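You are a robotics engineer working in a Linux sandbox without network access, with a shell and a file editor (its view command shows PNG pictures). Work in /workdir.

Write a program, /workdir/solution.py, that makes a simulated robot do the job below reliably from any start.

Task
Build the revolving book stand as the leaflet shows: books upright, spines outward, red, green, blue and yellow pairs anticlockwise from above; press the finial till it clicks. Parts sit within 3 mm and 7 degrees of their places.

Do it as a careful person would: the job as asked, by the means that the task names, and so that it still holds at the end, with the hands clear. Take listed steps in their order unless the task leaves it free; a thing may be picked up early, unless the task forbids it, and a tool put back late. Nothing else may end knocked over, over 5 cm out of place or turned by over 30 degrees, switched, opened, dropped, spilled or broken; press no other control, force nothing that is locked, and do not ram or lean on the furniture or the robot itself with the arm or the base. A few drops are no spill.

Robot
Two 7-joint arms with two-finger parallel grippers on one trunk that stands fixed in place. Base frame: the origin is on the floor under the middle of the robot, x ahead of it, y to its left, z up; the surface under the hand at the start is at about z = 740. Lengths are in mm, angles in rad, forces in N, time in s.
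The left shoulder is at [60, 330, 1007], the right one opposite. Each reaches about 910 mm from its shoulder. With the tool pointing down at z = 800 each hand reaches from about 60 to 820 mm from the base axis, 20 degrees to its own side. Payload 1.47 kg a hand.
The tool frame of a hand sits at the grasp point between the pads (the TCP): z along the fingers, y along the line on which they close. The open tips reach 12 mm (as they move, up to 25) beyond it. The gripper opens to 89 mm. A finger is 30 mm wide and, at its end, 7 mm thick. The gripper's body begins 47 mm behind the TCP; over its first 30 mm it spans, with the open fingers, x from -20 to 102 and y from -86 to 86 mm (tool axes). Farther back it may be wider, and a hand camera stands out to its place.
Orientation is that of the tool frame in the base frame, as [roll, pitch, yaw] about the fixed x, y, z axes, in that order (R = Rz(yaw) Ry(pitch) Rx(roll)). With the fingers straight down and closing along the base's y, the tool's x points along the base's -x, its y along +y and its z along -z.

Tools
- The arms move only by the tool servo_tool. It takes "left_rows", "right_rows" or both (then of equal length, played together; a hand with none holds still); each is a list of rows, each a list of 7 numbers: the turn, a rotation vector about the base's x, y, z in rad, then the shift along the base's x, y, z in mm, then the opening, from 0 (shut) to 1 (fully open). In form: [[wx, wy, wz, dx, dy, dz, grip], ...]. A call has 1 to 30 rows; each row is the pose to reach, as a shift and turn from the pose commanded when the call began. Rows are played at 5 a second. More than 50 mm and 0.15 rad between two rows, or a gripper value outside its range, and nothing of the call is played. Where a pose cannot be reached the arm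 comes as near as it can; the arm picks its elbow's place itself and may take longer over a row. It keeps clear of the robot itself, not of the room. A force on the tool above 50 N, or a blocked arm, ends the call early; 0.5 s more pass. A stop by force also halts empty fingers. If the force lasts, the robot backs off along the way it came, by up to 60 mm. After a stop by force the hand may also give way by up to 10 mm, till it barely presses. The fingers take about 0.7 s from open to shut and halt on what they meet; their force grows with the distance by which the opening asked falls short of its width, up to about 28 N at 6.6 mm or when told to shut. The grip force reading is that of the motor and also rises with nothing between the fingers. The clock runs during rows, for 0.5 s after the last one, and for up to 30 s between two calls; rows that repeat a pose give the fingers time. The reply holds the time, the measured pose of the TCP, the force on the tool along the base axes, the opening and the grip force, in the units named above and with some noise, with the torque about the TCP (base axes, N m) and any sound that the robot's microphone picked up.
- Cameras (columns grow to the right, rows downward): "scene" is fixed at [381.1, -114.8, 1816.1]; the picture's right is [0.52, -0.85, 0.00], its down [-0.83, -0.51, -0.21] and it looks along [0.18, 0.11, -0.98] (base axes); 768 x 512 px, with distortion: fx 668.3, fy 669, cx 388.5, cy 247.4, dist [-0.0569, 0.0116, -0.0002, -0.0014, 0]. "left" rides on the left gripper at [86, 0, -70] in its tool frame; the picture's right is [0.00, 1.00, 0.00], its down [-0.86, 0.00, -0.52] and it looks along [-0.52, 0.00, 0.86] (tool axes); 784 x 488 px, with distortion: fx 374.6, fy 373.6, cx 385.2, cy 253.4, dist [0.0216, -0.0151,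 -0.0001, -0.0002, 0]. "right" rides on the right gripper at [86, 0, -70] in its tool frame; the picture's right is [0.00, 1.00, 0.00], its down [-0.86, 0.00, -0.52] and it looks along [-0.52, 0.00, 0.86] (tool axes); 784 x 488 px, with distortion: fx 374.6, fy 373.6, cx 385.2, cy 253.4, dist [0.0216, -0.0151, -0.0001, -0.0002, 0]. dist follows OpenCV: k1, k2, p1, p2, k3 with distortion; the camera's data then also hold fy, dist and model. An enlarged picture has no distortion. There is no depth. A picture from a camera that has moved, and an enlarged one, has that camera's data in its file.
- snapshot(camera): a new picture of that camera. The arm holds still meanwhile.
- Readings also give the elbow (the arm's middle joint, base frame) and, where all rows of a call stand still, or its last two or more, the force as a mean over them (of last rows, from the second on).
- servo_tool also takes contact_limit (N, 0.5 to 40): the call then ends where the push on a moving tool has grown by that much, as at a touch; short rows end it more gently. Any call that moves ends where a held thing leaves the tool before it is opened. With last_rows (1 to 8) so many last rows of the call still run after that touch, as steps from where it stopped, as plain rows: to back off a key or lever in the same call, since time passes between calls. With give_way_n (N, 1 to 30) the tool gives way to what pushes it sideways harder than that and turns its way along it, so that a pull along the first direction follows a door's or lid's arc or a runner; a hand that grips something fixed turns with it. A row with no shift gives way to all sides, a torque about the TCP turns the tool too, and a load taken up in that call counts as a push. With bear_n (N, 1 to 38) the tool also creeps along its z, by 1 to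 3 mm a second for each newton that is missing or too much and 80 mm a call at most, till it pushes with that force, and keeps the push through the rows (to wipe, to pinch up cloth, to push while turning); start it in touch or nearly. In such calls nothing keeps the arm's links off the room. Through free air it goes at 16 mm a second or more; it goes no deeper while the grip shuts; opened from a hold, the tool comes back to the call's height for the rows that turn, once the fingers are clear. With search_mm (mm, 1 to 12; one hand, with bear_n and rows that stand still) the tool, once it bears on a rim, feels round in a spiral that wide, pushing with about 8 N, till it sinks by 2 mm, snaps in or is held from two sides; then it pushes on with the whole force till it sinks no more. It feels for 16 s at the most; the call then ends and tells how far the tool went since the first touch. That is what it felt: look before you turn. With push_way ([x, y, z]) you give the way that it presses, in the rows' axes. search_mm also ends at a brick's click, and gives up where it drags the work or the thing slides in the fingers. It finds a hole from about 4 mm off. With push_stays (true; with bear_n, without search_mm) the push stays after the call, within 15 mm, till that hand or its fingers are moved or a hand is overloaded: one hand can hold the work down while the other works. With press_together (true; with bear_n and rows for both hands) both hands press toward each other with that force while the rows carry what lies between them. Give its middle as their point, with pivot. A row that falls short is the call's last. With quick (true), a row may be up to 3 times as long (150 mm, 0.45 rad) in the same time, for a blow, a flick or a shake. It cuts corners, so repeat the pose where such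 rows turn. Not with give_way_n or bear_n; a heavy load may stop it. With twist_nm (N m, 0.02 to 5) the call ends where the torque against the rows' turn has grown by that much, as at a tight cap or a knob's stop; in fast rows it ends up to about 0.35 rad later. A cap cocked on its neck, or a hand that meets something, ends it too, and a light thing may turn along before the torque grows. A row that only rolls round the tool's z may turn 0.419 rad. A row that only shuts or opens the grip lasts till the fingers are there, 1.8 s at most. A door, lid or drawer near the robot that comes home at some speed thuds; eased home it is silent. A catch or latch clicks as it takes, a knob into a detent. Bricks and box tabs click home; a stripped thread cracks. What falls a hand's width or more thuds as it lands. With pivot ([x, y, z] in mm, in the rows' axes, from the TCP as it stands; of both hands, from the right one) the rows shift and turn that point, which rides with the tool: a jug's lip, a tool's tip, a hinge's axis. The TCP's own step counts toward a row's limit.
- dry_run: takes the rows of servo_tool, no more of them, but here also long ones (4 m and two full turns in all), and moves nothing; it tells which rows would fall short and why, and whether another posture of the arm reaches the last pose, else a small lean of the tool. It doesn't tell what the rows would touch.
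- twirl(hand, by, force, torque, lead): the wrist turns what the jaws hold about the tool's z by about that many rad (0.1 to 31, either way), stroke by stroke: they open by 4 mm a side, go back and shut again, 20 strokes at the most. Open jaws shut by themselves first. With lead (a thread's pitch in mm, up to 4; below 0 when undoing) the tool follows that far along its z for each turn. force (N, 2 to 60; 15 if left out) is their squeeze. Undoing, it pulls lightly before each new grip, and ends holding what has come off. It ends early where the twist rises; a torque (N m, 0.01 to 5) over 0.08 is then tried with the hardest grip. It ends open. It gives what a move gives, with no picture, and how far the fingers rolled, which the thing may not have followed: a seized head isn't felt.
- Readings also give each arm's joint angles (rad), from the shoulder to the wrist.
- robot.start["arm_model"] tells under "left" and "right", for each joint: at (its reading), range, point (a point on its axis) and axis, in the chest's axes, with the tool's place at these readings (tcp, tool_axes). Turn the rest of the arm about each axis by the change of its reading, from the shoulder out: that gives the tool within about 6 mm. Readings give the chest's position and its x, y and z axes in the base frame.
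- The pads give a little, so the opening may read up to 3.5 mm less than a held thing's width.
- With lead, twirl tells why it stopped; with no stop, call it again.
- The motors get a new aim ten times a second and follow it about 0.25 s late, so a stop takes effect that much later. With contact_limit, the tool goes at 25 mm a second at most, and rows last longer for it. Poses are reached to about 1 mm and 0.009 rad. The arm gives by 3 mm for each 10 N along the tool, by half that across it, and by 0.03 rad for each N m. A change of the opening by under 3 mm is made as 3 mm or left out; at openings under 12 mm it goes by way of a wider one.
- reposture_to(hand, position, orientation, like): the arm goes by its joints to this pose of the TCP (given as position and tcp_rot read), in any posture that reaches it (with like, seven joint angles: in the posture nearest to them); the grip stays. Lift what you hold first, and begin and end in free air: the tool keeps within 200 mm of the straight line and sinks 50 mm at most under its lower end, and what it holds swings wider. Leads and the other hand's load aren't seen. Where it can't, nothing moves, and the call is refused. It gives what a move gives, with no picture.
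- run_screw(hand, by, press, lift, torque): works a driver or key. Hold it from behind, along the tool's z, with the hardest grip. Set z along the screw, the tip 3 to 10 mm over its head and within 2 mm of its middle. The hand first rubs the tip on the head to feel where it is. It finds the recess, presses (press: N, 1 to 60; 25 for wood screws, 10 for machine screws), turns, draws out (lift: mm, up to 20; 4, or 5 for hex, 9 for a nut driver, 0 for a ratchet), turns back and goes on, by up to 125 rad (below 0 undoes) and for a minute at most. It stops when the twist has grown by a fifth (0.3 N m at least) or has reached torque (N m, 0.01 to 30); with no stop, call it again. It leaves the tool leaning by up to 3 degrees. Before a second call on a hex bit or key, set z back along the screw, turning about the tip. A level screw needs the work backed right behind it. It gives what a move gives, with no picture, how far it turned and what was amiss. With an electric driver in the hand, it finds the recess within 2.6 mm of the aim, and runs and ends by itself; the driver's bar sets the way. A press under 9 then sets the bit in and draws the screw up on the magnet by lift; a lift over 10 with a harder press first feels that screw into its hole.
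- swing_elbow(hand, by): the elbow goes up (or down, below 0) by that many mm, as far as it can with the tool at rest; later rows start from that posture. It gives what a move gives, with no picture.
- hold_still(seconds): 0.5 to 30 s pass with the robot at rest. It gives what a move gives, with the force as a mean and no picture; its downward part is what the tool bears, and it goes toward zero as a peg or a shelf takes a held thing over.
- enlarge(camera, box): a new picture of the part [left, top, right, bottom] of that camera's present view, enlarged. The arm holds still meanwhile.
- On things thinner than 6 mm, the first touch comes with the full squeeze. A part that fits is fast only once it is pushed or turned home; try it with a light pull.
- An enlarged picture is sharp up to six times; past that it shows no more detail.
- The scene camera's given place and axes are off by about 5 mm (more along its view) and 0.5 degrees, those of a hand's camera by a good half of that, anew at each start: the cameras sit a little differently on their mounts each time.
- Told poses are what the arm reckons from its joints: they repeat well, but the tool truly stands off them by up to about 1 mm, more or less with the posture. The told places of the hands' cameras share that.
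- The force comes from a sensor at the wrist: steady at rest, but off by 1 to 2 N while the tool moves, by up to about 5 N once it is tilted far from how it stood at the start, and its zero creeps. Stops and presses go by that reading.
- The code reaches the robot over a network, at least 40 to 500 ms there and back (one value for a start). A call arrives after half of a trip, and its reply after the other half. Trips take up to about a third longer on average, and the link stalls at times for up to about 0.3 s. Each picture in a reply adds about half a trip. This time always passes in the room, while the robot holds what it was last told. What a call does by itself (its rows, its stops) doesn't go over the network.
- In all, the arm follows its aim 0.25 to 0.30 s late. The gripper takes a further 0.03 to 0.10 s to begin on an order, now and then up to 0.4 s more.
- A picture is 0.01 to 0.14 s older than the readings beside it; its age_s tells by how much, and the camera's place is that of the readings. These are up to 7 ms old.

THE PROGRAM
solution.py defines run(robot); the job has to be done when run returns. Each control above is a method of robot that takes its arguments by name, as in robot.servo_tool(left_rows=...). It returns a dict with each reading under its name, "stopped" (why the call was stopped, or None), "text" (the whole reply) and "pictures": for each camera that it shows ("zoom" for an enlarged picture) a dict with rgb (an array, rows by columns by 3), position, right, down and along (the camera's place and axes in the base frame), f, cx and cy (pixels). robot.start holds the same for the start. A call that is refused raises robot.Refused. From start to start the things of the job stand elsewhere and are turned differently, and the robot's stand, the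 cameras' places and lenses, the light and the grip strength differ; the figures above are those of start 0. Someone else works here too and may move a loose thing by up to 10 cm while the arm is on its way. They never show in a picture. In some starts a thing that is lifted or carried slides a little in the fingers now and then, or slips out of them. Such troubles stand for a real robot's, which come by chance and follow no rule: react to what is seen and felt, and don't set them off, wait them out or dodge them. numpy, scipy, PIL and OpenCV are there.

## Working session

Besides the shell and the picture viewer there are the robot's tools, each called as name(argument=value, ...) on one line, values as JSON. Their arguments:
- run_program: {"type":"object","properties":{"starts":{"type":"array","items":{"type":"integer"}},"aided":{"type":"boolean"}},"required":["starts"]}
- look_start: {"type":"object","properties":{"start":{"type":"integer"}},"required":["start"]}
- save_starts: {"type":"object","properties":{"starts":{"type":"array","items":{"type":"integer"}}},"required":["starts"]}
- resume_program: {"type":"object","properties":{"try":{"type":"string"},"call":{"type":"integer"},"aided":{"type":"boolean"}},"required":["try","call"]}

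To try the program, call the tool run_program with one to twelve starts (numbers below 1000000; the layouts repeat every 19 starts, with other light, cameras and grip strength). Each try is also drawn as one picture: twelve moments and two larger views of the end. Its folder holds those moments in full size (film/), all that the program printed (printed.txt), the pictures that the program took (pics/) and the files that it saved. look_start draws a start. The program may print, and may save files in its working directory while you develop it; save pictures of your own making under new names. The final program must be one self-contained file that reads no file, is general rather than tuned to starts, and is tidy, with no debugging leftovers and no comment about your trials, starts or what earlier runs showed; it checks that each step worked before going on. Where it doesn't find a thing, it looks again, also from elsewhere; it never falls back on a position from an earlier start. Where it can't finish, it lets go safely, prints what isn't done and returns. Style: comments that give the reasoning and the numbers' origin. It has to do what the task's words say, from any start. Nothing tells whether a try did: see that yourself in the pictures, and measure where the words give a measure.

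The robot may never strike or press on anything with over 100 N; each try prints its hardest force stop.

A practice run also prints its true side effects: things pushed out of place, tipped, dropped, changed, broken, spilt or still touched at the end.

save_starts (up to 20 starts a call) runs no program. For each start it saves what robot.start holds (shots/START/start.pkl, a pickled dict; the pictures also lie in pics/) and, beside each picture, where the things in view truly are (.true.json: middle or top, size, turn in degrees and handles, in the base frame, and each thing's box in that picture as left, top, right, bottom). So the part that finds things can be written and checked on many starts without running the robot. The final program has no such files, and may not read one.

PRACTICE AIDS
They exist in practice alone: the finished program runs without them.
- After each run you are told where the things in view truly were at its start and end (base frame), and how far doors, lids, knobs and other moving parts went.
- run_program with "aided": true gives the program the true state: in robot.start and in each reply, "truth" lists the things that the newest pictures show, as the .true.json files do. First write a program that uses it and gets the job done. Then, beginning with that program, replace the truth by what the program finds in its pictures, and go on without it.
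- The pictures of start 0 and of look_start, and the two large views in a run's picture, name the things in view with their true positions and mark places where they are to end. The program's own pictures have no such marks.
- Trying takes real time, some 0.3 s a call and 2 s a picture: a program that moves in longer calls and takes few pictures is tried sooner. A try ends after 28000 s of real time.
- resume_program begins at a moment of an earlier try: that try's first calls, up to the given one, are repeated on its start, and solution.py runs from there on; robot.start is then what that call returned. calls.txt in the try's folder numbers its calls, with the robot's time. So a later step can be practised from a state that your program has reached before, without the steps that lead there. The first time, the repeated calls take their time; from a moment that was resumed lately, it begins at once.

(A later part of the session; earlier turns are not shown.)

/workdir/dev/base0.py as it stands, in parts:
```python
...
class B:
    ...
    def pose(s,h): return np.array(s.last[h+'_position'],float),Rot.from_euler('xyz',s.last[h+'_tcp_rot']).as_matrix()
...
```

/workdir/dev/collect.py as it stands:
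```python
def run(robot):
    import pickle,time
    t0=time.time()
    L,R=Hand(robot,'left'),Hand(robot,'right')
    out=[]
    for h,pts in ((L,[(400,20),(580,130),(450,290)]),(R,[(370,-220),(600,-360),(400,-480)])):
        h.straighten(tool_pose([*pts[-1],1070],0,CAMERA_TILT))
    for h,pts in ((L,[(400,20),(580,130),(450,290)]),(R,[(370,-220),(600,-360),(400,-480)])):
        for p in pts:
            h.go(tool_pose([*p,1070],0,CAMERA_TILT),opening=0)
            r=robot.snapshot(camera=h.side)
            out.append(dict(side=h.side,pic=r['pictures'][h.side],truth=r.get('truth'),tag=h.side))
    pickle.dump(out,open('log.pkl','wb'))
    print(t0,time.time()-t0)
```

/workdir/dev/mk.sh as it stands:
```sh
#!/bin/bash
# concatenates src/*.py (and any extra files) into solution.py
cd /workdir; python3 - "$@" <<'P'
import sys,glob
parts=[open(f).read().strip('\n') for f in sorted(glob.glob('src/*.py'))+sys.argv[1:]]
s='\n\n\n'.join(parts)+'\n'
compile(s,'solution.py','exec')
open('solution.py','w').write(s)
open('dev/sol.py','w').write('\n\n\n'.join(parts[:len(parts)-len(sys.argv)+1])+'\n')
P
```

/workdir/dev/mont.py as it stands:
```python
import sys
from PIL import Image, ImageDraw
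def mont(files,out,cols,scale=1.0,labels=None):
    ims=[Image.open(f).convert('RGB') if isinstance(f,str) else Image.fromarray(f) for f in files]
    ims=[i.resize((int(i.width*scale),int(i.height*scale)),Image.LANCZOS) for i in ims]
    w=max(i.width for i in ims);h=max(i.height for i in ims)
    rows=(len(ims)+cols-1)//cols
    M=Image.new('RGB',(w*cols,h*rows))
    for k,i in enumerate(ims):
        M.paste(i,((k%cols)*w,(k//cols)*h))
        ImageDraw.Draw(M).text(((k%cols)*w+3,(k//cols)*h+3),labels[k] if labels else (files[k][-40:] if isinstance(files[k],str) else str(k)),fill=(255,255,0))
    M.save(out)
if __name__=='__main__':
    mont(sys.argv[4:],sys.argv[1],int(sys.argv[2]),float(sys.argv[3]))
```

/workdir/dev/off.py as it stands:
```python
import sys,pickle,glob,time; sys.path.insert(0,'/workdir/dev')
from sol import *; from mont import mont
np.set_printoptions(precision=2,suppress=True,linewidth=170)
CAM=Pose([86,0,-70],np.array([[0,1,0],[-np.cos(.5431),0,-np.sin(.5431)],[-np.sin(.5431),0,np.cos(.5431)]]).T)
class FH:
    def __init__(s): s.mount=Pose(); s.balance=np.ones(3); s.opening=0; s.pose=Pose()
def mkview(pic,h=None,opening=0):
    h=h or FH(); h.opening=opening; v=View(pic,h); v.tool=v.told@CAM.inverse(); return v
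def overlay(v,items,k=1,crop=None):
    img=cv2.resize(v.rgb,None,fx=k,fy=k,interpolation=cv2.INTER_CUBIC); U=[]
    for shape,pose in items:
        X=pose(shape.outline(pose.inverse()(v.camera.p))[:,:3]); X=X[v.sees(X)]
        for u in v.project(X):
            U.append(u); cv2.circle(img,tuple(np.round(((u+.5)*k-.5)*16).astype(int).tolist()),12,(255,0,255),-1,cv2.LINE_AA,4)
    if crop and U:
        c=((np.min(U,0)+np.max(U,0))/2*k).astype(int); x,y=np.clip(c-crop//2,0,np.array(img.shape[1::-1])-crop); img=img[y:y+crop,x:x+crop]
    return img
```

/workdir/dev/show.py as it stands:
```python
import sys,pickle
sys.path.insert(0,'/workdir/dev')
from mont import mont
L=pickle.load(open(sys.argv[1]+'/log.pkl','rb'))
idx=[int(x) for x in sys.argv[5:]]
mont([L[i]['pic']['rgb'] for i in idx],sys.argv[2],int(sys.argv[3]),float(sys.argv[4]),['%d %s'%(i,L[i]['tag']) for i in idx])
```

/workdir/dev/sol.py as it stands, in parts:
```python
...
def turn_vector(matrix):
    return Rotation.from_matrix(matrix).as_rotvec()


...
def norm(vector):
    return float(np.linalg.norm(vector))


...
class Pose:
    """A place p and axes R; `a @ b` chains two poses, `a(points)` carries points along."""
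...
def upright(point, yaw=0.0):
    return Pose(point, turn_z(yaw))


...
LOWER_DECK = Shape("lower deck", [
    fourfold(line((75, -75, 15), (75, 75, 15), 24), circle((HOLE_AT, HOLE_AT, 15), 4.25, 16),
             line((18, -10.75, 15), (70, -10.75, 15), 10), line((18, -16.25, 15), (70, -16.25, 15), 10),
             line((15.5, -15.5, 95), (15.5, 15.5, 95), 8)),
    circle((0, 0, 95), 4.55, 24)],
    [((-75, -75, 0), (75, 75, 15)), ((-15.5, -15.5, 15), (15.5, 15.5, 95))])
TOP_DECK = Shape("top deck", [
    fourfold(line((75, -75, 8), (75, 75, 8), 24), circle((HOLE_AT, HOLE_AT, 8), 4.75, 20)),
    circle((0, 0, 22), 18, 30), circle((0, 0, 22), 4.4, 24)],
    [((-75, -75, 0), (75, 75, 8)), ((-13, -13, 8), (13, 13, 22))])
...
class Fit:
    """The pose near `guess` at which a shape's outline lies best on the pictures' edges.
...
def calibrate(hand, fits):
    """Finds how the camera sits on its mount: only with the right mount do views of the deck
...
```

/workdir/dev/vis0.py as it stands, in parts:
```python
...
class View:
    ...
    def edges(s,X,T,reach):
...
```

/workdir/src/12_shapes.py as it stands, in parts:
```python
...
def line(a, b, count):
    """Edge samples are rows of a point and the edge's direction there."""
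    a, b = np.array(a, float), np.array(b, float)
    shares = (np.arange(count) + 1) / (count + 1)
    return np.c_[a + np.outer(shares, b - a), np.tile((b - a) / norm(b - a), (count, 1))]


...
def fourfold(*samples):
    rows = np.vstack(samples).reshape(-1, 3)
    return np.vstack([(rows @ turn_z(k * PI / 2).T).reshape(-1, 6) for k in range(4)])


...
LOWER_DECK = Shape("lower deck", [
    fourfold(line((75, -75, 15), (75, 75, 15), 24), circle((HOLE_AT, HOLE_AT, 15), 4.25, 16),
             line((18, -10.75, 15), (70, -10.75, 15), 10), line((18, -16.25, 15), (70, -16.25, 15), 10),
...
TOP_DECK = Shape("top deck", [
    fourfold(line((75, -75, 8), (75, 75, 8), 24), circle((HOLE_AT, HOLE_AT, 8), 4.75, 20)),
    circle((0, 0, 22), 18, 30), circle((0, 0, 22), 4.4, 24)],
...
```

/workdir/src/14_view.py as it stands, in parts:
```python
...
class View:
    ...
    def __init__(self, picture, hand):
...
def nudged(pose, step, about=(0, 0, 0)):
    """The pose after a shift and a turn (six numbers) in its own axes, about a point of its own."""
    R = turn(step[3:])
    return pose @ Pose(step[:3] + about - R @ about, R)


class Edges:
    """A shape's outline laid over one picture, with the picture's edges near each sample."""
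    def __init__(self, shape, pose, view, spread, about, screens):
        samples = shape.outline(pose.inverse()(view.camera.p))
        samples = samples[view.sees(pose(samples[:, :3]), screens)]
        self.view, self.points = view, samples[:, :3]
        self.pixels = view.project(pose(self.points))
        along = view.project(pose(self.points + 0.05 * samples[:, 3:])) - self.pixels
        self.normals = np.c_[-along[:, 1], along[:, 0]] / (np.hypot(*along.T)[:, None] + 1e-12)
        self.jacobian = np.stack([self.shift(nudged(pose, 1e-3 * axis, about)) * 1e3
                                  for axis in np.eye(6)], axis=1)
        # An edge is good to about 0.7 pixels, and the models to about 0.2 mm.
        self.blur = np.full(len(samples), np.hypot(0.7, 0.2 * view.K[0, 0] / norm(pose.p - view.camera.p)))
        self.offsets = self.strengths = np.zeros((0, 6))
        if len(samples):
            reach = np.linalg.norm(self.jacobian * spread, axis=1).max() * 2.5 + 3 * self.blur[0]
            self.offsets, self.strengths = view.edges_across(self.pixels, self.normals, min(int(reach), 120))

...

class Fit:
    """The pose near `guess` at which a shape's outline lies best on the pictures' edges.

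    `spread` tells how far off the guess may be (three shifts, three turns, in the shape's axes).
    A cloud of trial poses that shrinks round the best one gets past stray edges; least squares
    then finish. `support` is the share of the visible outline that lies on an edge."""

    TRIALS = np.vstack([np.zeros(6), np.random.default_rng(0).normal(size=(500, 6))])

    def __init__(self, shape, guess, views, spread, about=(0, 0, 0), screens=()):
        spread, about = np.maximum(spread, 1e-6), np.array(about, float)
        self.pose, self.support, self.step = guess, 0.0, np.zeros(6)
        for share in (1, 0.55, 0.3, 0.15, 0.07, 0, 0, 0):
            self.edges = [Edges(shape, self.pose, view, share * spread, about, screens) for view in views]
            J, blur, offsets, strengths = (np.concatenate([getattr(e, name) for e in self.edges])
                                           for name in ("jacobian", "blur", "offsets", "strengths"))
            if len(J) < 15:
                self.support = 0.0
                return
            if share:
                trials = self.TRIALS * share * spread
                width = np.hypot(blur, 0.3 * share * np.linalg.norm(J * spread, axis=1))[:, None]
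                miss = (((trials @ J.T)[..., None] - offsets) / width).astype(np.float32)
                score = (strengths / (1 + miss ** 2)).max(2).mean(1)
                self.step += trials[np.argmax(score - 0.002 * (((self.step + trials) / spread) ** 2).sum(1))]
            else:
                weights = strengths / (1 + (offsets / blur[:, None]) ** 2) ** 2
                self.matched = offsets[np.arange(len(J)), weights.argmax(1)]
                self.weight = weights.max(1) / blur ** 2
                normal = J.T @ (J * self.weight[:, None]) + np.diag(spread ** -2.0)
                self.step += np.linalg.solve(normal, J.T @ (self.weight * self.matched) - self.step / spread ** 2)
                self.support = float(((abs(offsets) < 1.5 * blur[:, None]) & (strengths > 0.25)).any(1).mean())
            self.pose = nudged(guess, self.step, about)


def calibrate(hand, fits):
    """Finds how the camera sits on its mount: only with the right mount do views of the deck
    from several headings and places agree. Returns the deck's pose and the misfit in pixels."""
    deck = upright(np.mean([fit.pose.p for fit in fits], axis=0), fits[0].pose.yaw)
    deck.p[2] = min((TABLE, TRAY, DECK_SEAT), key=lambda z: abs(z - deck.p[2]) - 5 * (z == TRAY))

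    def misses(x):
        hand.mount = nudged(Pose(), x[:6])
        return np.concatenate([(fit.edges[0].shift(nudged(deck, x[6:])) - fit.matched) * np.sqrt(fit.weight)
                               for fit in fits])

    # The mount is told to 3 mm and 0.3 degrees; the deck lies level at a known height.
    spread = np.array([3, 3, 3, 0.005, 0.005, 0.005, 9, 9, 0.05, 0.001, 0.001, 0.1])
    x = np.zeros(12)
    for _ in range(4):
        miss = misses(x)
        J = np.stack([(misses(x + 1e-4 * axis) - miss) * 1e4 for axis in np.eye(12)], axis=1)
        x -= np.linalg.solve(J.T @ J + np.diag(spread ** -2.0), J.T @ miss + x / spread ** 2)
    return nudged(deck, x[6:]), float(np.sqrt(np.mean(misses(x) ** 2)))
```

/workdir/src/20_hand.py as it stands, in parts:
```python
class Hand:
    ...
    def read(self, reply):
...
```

View /workdir/start0/pics/000_scene.png

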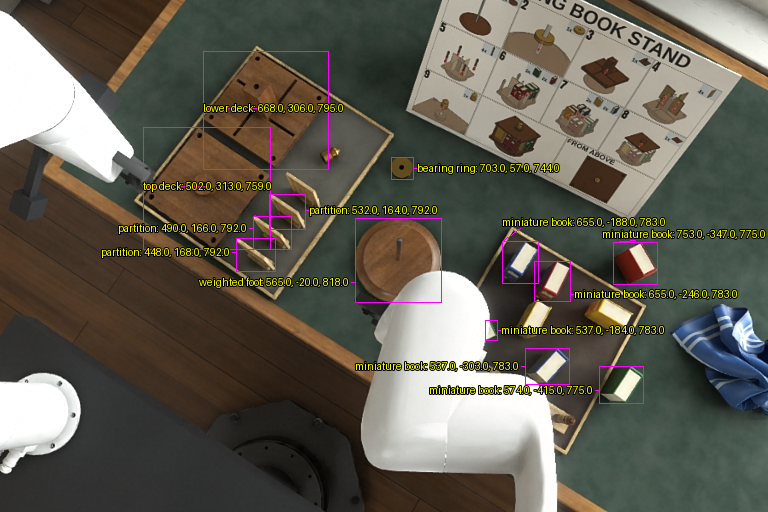

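```bash
cd /workdir && python3 dev/show.py runs/006_start19 dev/a.png 2 1 0 1 2 3 4 5 && python3 - <<'P'
import pickle
L=pickle.load(open('runs/004_start0/log.pkl','rb'))
for i,e in enumerate(L): print(i,e['tag'],[round(x) for x in e['pic']['position']],round(e['pic']['f']),end=' | ')
print()
print(L[0].keys())
L=pickle.load(open('runs/005_start8/log.pkl','rb'))
for i,e in enumerate(L): print(i,e['tag'],[round(x) for x in e['pic']['position']],round(e['pic']['f']),end=' | ')
L=pickle.load(open('runs/006_start19/log.pkl','rb'))
for t in L[0]['truth']: print(t)
P
```

```text
0 leaf [599, -70, 1097] 375 | 1 fin [599, -70, 1097] 2226 | 2 p5 [599, -70, 1097] 2228 | 3 p6 [599, -70, 1097] 2226 | 4 p7 [599, -70, 1097] 2226 | 5 p8 [599, -70, 1097] 2233 | 6 p3 [599, -70, 1097] 2233 | 7 above [599, -70, 1097] 2228 | 8 p9 [599, -70, 1097] 2231 | 9 leafall [599, -70, 1097] 524 | 10 foot [480, -11, 1029] 375 | 11 tip [480, -11, 1029] 2254 | 12 footz [480, -11, 1029] 736 | 13 foot [568, 66, 1030] 375 | 14 tip [568, 66, 1030] 2252 | 15 footz [568, 66, 1030] 736 | 16 foot [652, -17, 1029] 375 | 17 tip [652, -17, 1029] 2254 | 18 footz [652, -17, 1029] 737 | 19 post [565, -188, 970] 375 | 20 ptop [565, -188, 970] 2254 | 21 pz [565, -188, 970] 977 | 22 post [483, -106, 969] 375 | 23 ptop [483, -106, 969] 2254 | 24 pz [484, -106, 969] 982 | 25 post [355, -181, 959] 375 | 26 ptop [355, -181, 959] 2261 | 27 pz [355, -181, 959] 982 | 28 deck [585, 280, 989] 375 | 29 deckz [585, 280, 989] 669 | 30 deck [693, 224, 989] 375 | 31 deckz [693, 224, 989] 669 | 32 deck [751, 332, 989] 375 | 33 deckz [751, 331, 989] 669 | 34 deck [668, 393, 989] 375 | 35 deckz [669, 393, 989] 669 | 36 top [502, 399, 970] 375 | 37 topz [502, 400, 970] 613 | 38 top [585, 339, 968] 375 | 39 topz [585, 339, 968] 613 | 40 top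 [527, 230, 969] 375 | 41 topz [528, 230, 969] 615 | 42 top [419, 287, 970] 375 | 43 topz [419, 287, 970] 613 | 
dict_keys(['tag', 'cam', 'pic', 'box', 'read', 'read2'])
0 s [428, 280, 1174] 375 | 1 s [428, -451, 1174] 375 | 2 s [438, 19, 1174] 375 | 3 s [618, 150, 1175] 375 | 4 s [617, -331, 1174] 375 | 5 s [378, -200, 1174] 375 | 6 side0 [480, 123, 1094] 375 | 7 g0.00 [479, 124, 1094] 375 | 8 gz [479, 124, 1094] 1471 | 9 g0.14 [479, 124, 1094] 375 | 10 gz [479, 124, 1094] 1470 | 11 g0.28 [479, 124, 1094] 375 | 12 gz [479, 124, 1094] 1470 | 13 g0.40 [479, 124, 1094] 375 | 14 gz [479, 124, 1094] 1470 | 15 g0.60 [479, 124, 1094] 375 | 16 gz [479, 124, 1094] 1470 | 17 g1.00 [479, 124, 1094] 375 | 18 gz [479, 124, 1094] 1470 | 19 sc [291, -226, 1795] 523 | 20 foot [698, -105, 1050] 375 | 21 foot [609, -189, 1010] 375 | 22 tip [609, -189, 1010] 2254 | 23 foot [527, -87, 1010] 375 | 24 tip [527, -88, 1010] 2254 | 25 foot [527, -88, 1009] 375 | 26 tip [527, -88, 1009] 2254 | 27 held [528, -88, 954] 375 | 28 foot [407, -77, 1008] 375 | {'name': 'weighted foot', 'centre': [565.0, -20.0, 818.0], 'size': [140.0, 140.0, 156.0], 'yaw': 164.0, 'tilt': 0, 'foot_top_z': [740.0, 896.0]}
{'name': 'bearing ring', 'centre': [703.0, 57.0, 744.0], 'size': [36.0, 34.0, 8.0], 'yaw': -129.0, 'tilt': 0, 'foot_top_z': [740.0, 748.0]}
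{'name': 'lower deck', 'centre': [668.0, 306.0, 795.0], 'size': [150.0, 150.0, 95.0], 'yaw': -93.0, 'tilt': 0, 'foot_top_z': [748.0, 843.0]}
{'name': 'top deck', 'centre': [502.0, 314.0, 759.0], 'size': [150.0, 150.0, 22.0], 'yaw': -93.0, 'tilt': 0, 'foot_top_z': [748.0, 770.0]}
{'name': 'partition', 'centre': [448.0, 168.0, 792.0], 'size': [52.0, 5.0, 89.0], 'yaw': -93.0, 'tilt': 0, 'foot_top_z': [748.0, 837.0]}
{'name': 'turned post', 'centre': [480.0, -191.0, 799.0], 'size': [13.0, 13.0, 98.0], 'yaw': -90.0, 'tilt': 0, 'foot_top_z': [750.0, 848.0]}
{'name': 'miniature book', 'centre': [655.0, -246.0, 783.0], 'size': [24.0, 50.0, 70.0], 'yaw': -87.0, 'tilt': 0, 'foot_top_z': [748.0, 818.0]}
{'name': 'miniature book', 'centre': [753.0, -347.0, 775.0], 'size': [24.0, 50.0, 70.0], 'yaw': -32.0, 'tilt': 0, 'foot_top_z': [740.0, 810.0]}
{'name': 'partition', 'centre': [490.0, 166.0, 792.0], 'size': [52.0, 5.0, 89.0], 'yaw': -93.0, 'tilt': 0, 'foot_top_z': [748.0, 837.0]}
{'name': 'turned post', 'centre': [480.0, -247.0, 799.0], 'size': [13.0, 13.0, 98.0], 'yaw': -90.0, 'tilt': 0, 'foot_top_z': [750.0, 848.0]}
{'name': 'miniature book', 'centre': [537.0, -184.0, 783.0], 'size': [24.0, 50.0, 70.0], 'yaw': 145.0, 'tilt': 0, 'foot_top_z': [748.0, 818.0]}
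{'name': 'miniature book', 'centre': [574.0, -415.0, 775.0], 'size': [24.0, 50.0, 70.0], 'yaw': 85.0, 'tilt': 0, 'foot_top_z': [740.0, 810.0]}
{'name': 'partition', 'centre': [532.0, 164.0, 792.0], 'size': [52.0, 5.0, 89.0], 'yaw': -93.0, 'tilt': 0, 'foot_top_z': [748.0, 837.0]}
{'name': 'turned post', 'centre': [480.0, -303.0, 799.0], 'size': [13.0, 13.0, 98.0], 'yaw': -90.0, 'tilt': 0, 'foot_top_z': [750.0, 848.0]}
{'name': 'miniature book', 'centre': [537.0, -303.0, 783.0], 'size': [24.0, 50.0, 70.0], 'yaw': 77.0, 'tilt': 0, 'foot_top_z': [748.0, 818.0]}
{'name': 'miniature book', 'centre': [655.0, -188.0, 783.0], 'size': [24.0, 50.0, 70.0], 'yaw': -92.0, 'tilt': 0, 'foot_top_z': [748.0, 818.0]}
```

View /workdir/dev/a.png

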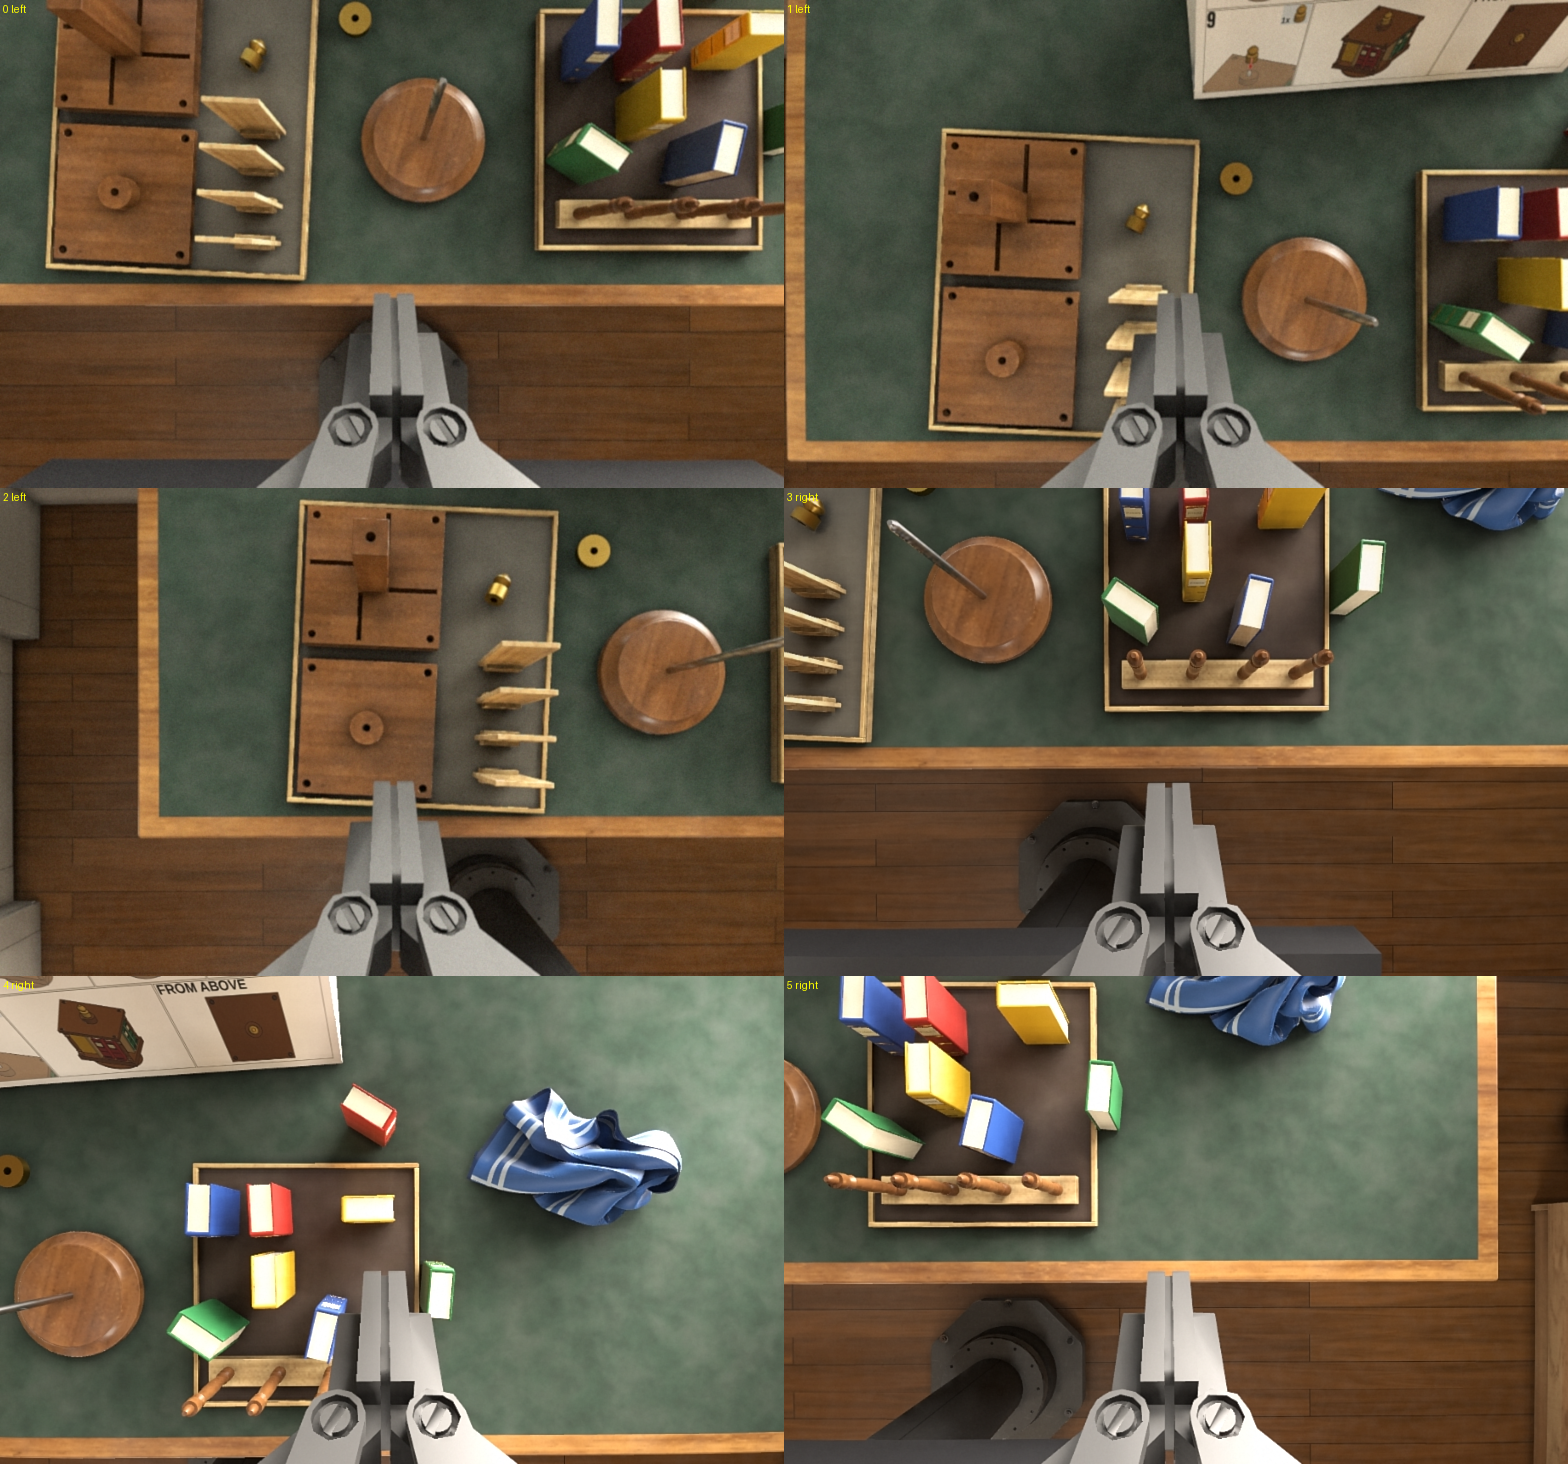

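```bash
cd /workdir && python3 dev/show.py runs/004_start0 dev/a.png 2 0.9 9 1 3 4 && cat > dev/t_cal.py <<'P'
from off import *
L=pickle.load(open('/workdir/runs/004_start0/log.pkl','rb'))
h=FH()
V=[mkview(L[i]['pic'],h,89) for i in range(28,36)]
g=upright([668+4,306-3,748],np.radians(-3+2))
t0=time.time()
fits=[Fit(LOWER_DECK,g,[v],[6,6,5,.01,.01,.05]) for v in V]
print(time.time()-t0)
for f in fits: print(f.pose.p,np.degrees(turn_vector(f.pose.R)),round(f.support,2))
for sel in (fits,fits[::2],fits[1::2]):
    d,m=calibrate(h,sel); print(d.p,np.degrees(d.yaw),m,h.mount.p,np.degrees(turn_vector(h.mount.R)))
fits=[Fit(LOWER_DECK,g,[v],[6,6,5,.01,.01,.05]) for v in V]
for f in fits: print(f.pose.p,np.degrees(turn_vector(f.pose.R)),round(f.support,2))
V2=[mkview(L[i]['pic'],h,89) for i in range(36,44)]
g=upright([502+4,313-3,748],np.radians(-3+2))
f2=[Fit(TOP_DECK,g,[v],[6,6,5,.01,.01,.05]) for v in V2]
for f in f2: print(f.pose.p,np.degrees(turn_vector(f.pose.R)),round(f.support,2))
mont([overlay(V[1],[(LOWER_DECK,fits[1].pose)]),overlay(V2[1],[(TOP_DECK,f2[1].pose)])],'/workdir/dev/b.png',2)
P
cd dev && python3 t_cal.py
```

```text
1.1484038829803467
[666.87 302.46 750.09] [-0.07 -0.2  -2.94] 0.99
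[666.81 302.46 750.05] [ 0.01 -0.07 -2.91] 0.94
[670.18 304.24 750.07] [ 0.12 -0.03 -2.95] 0.99
[670.11 304.29 749.88] [ 0.15 -0.   -2.96] 0.97
[668.63 307.8  750.5 ] [ 0.11  0.23 -2.92] 0.97
[668.63 307.78 750.29] [ 0.09  0.26 -2.93] 0.98
[665.15 307.02 750.4 ] [-0.19  0.01 -2.9 ] 0.97
[665.16 306.93 750.27] [-0.04 -0.03 -2.91] 0.92
[667.57 305.15 748.  ] -2.6462912270363135 0.36444145446980736 [1.48 0.92 2.84] [ 0.14  0.23 -0.19]
[667.58 305.17 748.  ] -2.8427745228295733 0.32920675438439545 [1.75 0.96 2.93] [ 0.16  0.13 -0.02]
[667.56 305.14 748.  ] -2.701576553223467 0.3893865715368691 [1.57 0.9  2.8 ] [ 0.13  0.2  -0.15]
[667.81 305.16 748.04] [-0.38 -0.28 -2.73] 0.95
[667.84 305.2  748.08] [-0.3  -0.53 -2.74] 0.69
[667.52 305.17 747.97] [-0.06  0.   -2.72] 0.98
[667.47 305.17 747.91] [-0.18 -0.01 -2.72] 0.92
[667.72 305.13 748.36] [-0.    0.05 -2.68] 0.97
[667.71 305.14 748.17] [-0.15  0.03 -2.66] 0.93
[667.46 305.35 748.3 ] [-0.11  0.22 -2.71] 0.98
[667.46 305.25 748.11] [-0.    0.17 -2.71] 0.96
[501.75 313.   747.98] [-0.03  0.01 -2.71] 1.0
[501.69 313.01 747.75] [ 0.01  0.03 -2.71] 0.99
[501.71 313.02 747.99] [-0.03 -0.02 -2.74] 1.0
[501.63 313.04 747.81] [-0.04 -0.02 -2.7 ] 1.0
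[501.73 312.98 747.86] [-0.17 -0.07 -2.72] 1.0
[501.64 313.22 748.38] [ 0.92  0.33 -2.59] 0.78
[501.88 313.11 747.78] [-0.22  0.   -2.76] 1.0
[501.8  313.11 747.53] [-0.16 -0.02 -2.79] 0.98
```

View /workdir/dev/a.png

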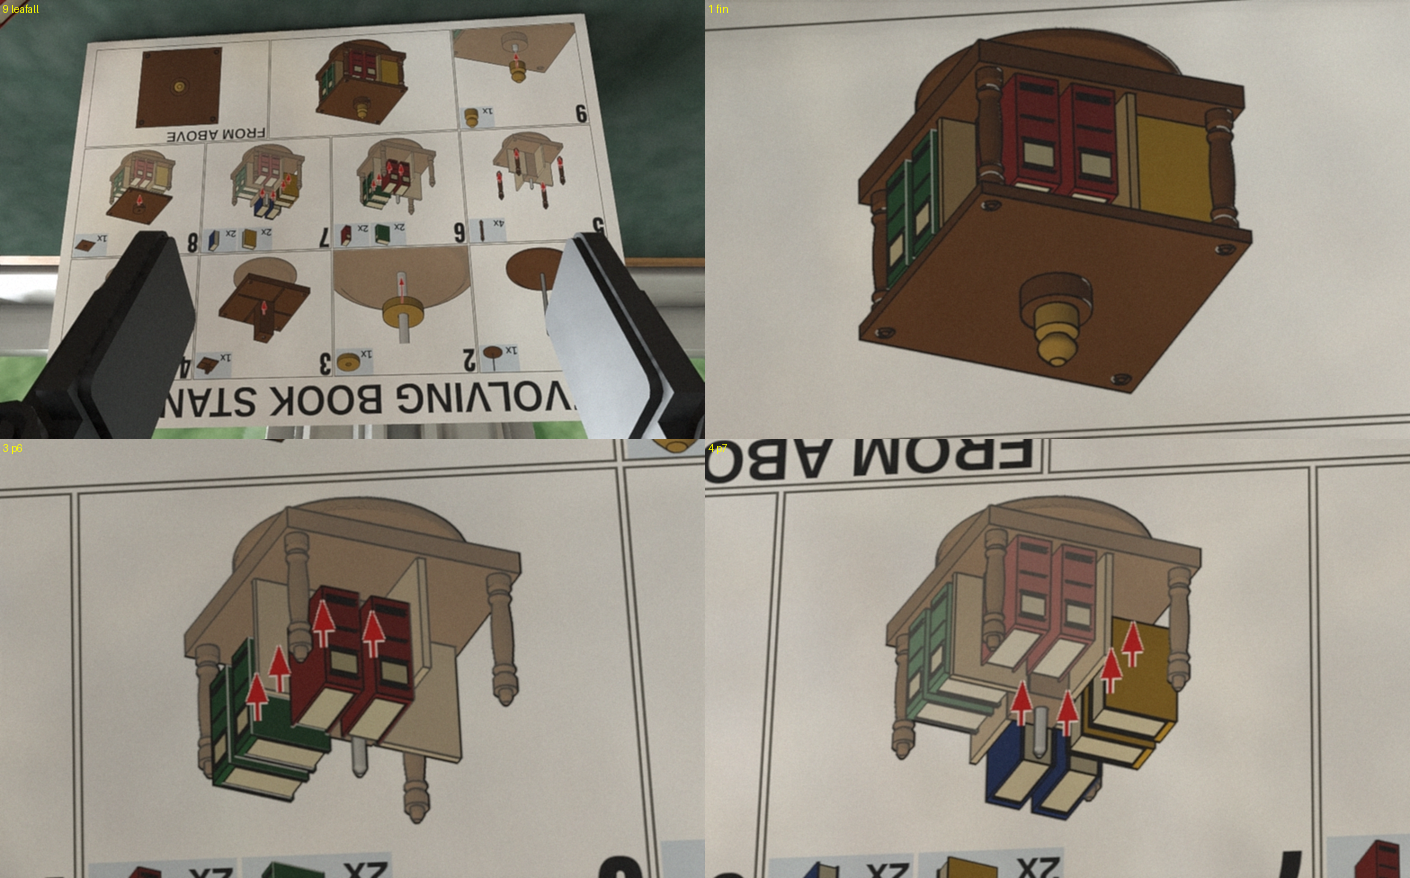

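```bash
cd /workdir && python3 - <<'P'
s=open('src/14_view.py').read()
a=s.index('    def __init__(self, shape, guess, views, spread, about=(0, 0, 0), screens=()):')
b=s.index('def calibrate')
s=s[:a]+'''    def __init__(self, shape, guess, views, spread, about=(0, 0, 0), screens=()):
        spread, about = np.maximum(spread, 1e-6), np.array(about, float)
        self.pose, self.support, self.step = guess, 0.0, np.zeros(6)
        for share, slack in [(1, 1), (0.55, 1), (0.3, 1), (0.15, 1), (0, 3), (0, 3), (0, 2), (0, 1), (0, 1)]:
            self.edges = [Edges(shape, self.pose, view, share * spread, about, screens) for view in views]
            J, blur, offsets, strengths = (np.concatenate([getattr(e, name) for e in self.edges])
                                           for name in ("jacobian", "blur", "offsets", "strengths"))
            if len(J) < 15:
                self.support = 0.0
                return
            if share:
                trials = self.TRIALS * share * spread
                width = np.hypot(blur, 0.3 * share * np.linalg.norm(J * spread, axis=1))[:, None]
                miss = (((trials @ J.T)[..., None] - offsets) / width).astype(np.float32)
                score = (strengths / (1 + miss ** 2)).max(2).mean(1)
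                self.step += trials[np.argmax(score - 0.002 * (((self.step + trials) / spread) ** 2).sum(1))]
            else:
                weights = strengths / (1 + (offsets / (slack * blur[:, None])) ** 2) ** 2
                self.matched = offsets[np.arange(len(J)), weights.argmax(1)]
                self.weight = weights.max(1) / blur ** 2
                normal = J.T @ (J * self.weight[:, None]) + np.diag(spread ** -2.0)
                self.step += np.linalg.solve(normal, J.T @ (self.weight * self.matched) - self.step / spread ** 2)
                self.support = float(((abs(offsets) < 1.5 * blur[:, None]) & (strengths > 0.25)).any(1).mean())
            self.pose = nudged(guess, self.step, about)


'''+s[b:]
s=s.replace('.max() * 2.5 + 3 * self.blur[0]','.max() * 2.5 + 7 * self.blur[0]')
open('src/14_view.py','w').write(s)
P
dev/mk.sh dev/collect.py; cd dev; cat > t_fit.py <<'P'
from off import *
L=pickle.load(open('/workdir/runs/004_start0/log.pkl','rb'))
print([ (L[i]['pic']['along'],L[i]['pic']['cx'],L[i]['pic']['cy'],L[i]['box']) for i in (19,20,21)])
h=FH(); h.mount=nudged(Pose(),np.r_[1.6,.93,2.85,np.radians([.15,.18,-.1])])
rng=np.random.default_rng(1)
for shape,idx,p in ((LOWER_DECK,range(28,36),[667.6,305.15,748]),(TOP_DECK,range(36,44),[501.7,313,748])):
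  for i in idx:
    v=mkview(L[i]['pic'],h,89); S=[]
    sp=np.array([5,5,4,.01,.01,.04])
    for k in range(10):
        f=Fit(shape,nudged(upright(p,np.radians(-2.72)),rng.normal(size=6)*sp),[v],sp); S.append(f.support)
    print(i,np.array(S))
import json
print(sorted({(t['name'],tuple(t['foot_top_z'])) for f in glob.glob('/workdir/runs/006_*/log.pkl') for t in pickle.load(open(f,'rb'))[0]['truth']}))
P
python3 t_fit.py
```

```text
[(array([-0.51, -0.02, -0.86]), 385.2, 253.4, None), (array([-0.51, -0.02, -0.86]), 399.1, 201.4, [np.float64(319.0797060521736), np.float64(220.81564452833612), np.float64(449.0797060521736), np.float64(301.7340118752749)]), (array([-0.51, -0.02, -0.86]), 394.9, 319.3, [np.float64(234.26396972178338), np.float64(131.27701844993098), np.float64(534.2639697217834), np.float64(318.011712327482)])]
28 [1.   0.99 0.98 0.99 0.39 0.99 1.   0.99 1.   0.98]
29 [0.96 0.98 0.97 0.97 0.98 0.97 0.97 0.96 0.97 0.97]
30 [0.99 0.99 0.99 0.99 0.99 0.99 0.99 0.99 0.99 0.99]
31 [0.58 0.97 0.97 0.54 0.97 0.97 0.97 0.97 0.97 0.97]
32 [0.92 0.97 0.97 0.97 0.97 0.45 0.97 0.97 0.97 0.97]
33 [0.98 0.98 0.98 0.98 0.98 0.98 0.98 0.98 0.98 0.98]
34 [0.98 0.97 0.97 0.98 0.98 0.98 0.98 0.98 0.98 0.98]
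35 [0.99 1.   0.99 1.   0.99 0.99 1.   1.   1.   0.99]
36 [1.   1.   1.   1.   1.   0.53 1.   0.52 1.   1.  ]
37 [0.98 0.97 0.97 0.97 1.   0.98 0.98 0.97 0.97 1.  ]
38 [1.   1.   1.   1.   1.   1.   1.   1.   1.   0.97]
39 [0.99 0.54 0.99 0.99 1.   0.99 0.99 0.25 0.27 0.99]
40 [1.   1.   1.   1.   1.   0.59 1.   1.   0.59 1.  ]
41 [0.99 0.99 0.41 0.99 0.99 0.99 0.99 0.99 0.99 0.99]
42 [0.48 1.   1.   0.5  1.   1.   1.   1.   0.48 1.  ]
43 [0.97 0.98 0.96 0.98 0.97 0.98 0.98 0.98 0.98 0.98]
[('bearing ring', (740.0, 748.0)), ('bearing ring', (748.0, 756.0)), ('lower deck', (748.0, 843.0)), ('miniature book', (740.0, 810.0)), ('miniature book', (748.0, 818.0)), ('partition', (748.0, 837.0)), ('top deck', (748.0, 770.0)), ('turned post', (750.0, 848.0)), ('weighted foot', (740.0, 896.0))]
```

```bash
cd /workdir && python3 - <<'P'
s=open('src/14_view.py').read()
a=s.index('class Fit:')
b=s.index('def calibrate')
s=s[:a]+'''class Fit:
    """The pose near `guess` at which a shape's outline lies best on the pictures' edges.

    `spread` tells how far off the guess may be (three shifts, three turns, in the shape's axes).
    A cloud of trial poses that shrinks round the best one gets past stray edges; least squares
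    then finish. `support` is the share of the visible outline that lies on an edge."""

    DICE = np.random.default_rng(0)

    def __init__(self, shape, guess, views, spread, about=(0, 0, 0), screens=(), start=np.zeros(6)):
        spread, about = np.maximum(spread, 1e-6), np.array(about, float)
        self.step, self.support = start.copy(), 0.0
        self.pose = nudged(guess, self.step, about)
        for share, slack in [(1, 1), (0.6, 1), (0.35, 1), (0.2, 1), (0.1, 1), (0, 3), (0, 2), (0, 1), (0, 1)]:
            self.edges = [Edges(shape, self.pose, view, share * spread, about, screens) for view in views]
            J, blur, offsets, strengths = (np.concatenate([getattr(e, name) for e in self.edges])
                                           for name in ("jacobian", "blur", "offsets", "strengths"))
            if len(J) < 15:
                self.support = 0.0
                return
            if share:
                trials = np.vstack([np.zeros(6), self.DICE.normal(size=(500, 6))]) * share * spread
                width = np.hypot(blur, 0.3 * share * np.linalg.norm(J * spread, axis=1))
                moved = (trials @ J.T / width).astype(np.float32)
                near = np.zeros_like(moved)
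                for offset, strength in zip(np.float32(offsets.T / width), np.float32(strengths.T)):
                    near = np.maximum(near, strength / (1 + (moved - offset) ** 2))
                self.step += trials[np.argmax(near.mean(1) - 0.002 * (((self.step + trials) / spread) ** 2).sum(1))]
            else:
                weights = strengths / (1 + (offsets / (slack * blur[:, None])) ** 2) ** 2
                self.matched = offsets[np.arange(len(J)), weights.argmax(1)]
                self.weight = weights.max(1) / blur ** 2
                normal = J.T @ (J * self.weight[:, None]) + np.diag(spread ** -2.0)
                self.step += np.linalg.solve(normal, J.T @ (self.weight * self.matched) - self.step / spread ** 2)
                self.support = float(((abs(offsets) < 1.5 * blur[:, None]) & (strengths > 0.25)).any(1).mean())
            self.pose = nudged(guess, self.step, about)


def best_fit(shape, guess, views, spread, about=(0, 0, 0), screens=()):
    """A fit can settle on a parallel edge, so a doubtful one is tried again from where it ended."""
    best = Fit(shape, guess, views, spread, about, screens)
    for _ in range(3):
        if best.support > 0.9:
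            break
        best = max(best, Fit(shape, guess, views, spread, about, screens, best.step), key=lambda f: f.support)
    return best


'''+s[b:]
open('src/14_view.py','w').write(s)
s=open('src/12_shapes.py').read()
s=s.replace('''    fourfold(line((75, -75, 15), (75, 75, 15), 24), circle''','''    fourfold(line((75, -75, 15), (75, 75, 15), 24), line((75, -75, 0), (75, 75, 0), 8),
             circle''').replace('''    fourfold(line((75, -75, 8), (75, 75, 8), 24), circle''','''    fourfold(line((75, -75, 8), (75, 75, 8), 24), line((75, -75, 0), (75, 75, 0), 8),
             circle''')
open('src/12_shapes.py','w').write(s)
P
dev/mk.sh dev/collect.py; cd dev; sed -i 's/f=Fit(/f=best_fit(/; /^print(\[/d; /^print(sorted/d' t_fit.py; time python3 t_fit.py
cat > t_b.py <<'P'
from off import *
L=pickle.load(open('/workdir/runs/004_start0/log.pkl','rb'))
mont([L[i]['pic']['rgb'] for i in (19,21,22,24,12,15)],'/workdir/dev/a.png',2,1)
P
python3 t_b.py
```

```text
28 [0.99 0.98 0.99 0.98 0.99 0.98 0.99 0.98 0.99 0.99]
29 [0.97 0.97 0.97 0.98 0.95 0.97 0.97 0.97 0.97 0.97]
30 [0.99 0.99 0.99 0.99 0.99 0.99 0.99 0.99 0.99 0.99]
31 [0.97 0.96 0.97 0.97 0.97 0.97 0.97 0.98 0.97 0.97]
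32 [0.97 0.97 0.97 0.97 0.97 0.97 0.97 0.97 0.97 0.97]
33 [0.98 0.98 0.98 0.98 0.97 0.98 0.98 0.96 0.98 0.96]
34 [0.97 0.97 0.98 0.97 0.98 0.97 0.96 0.97 0.98 0.98]
35 [0.99 0.99 0.99 0.99 0.99 0.99 0.99 0.99 0.99 0.99]
36 [1.   1.   1.   1.   1.   1.   1.   0.54 1.   1.  ]
37 [0.97 0.97 0.96 0.98 0.97 1.   0.97 0.97 0.96 1.  ]
38 [1.   1.   1.   1.   0.74 1.   1.   1.   1.   1.  ]
39 [1.  1.  1.  1.  1.  1.  1.  0.3 1.  1. ]
40 [1. 1. 1. 1. 1. 1. 1. 1. 1. 1.]
41 [0.99 0.99 0.99 0.99 0.99 0.99 0.99 0.99 0.99 0.99]
42 [1.  1.  1.  0.5 1.  1.  1.  1.  0.5 1. ]
43 [0.98 0.99 0.99 0.99 0.99 0.98 0.99 0.99 0.99 0.99]
real	0m13.187s
user	0m25.580s
sys	0m0.160s
```

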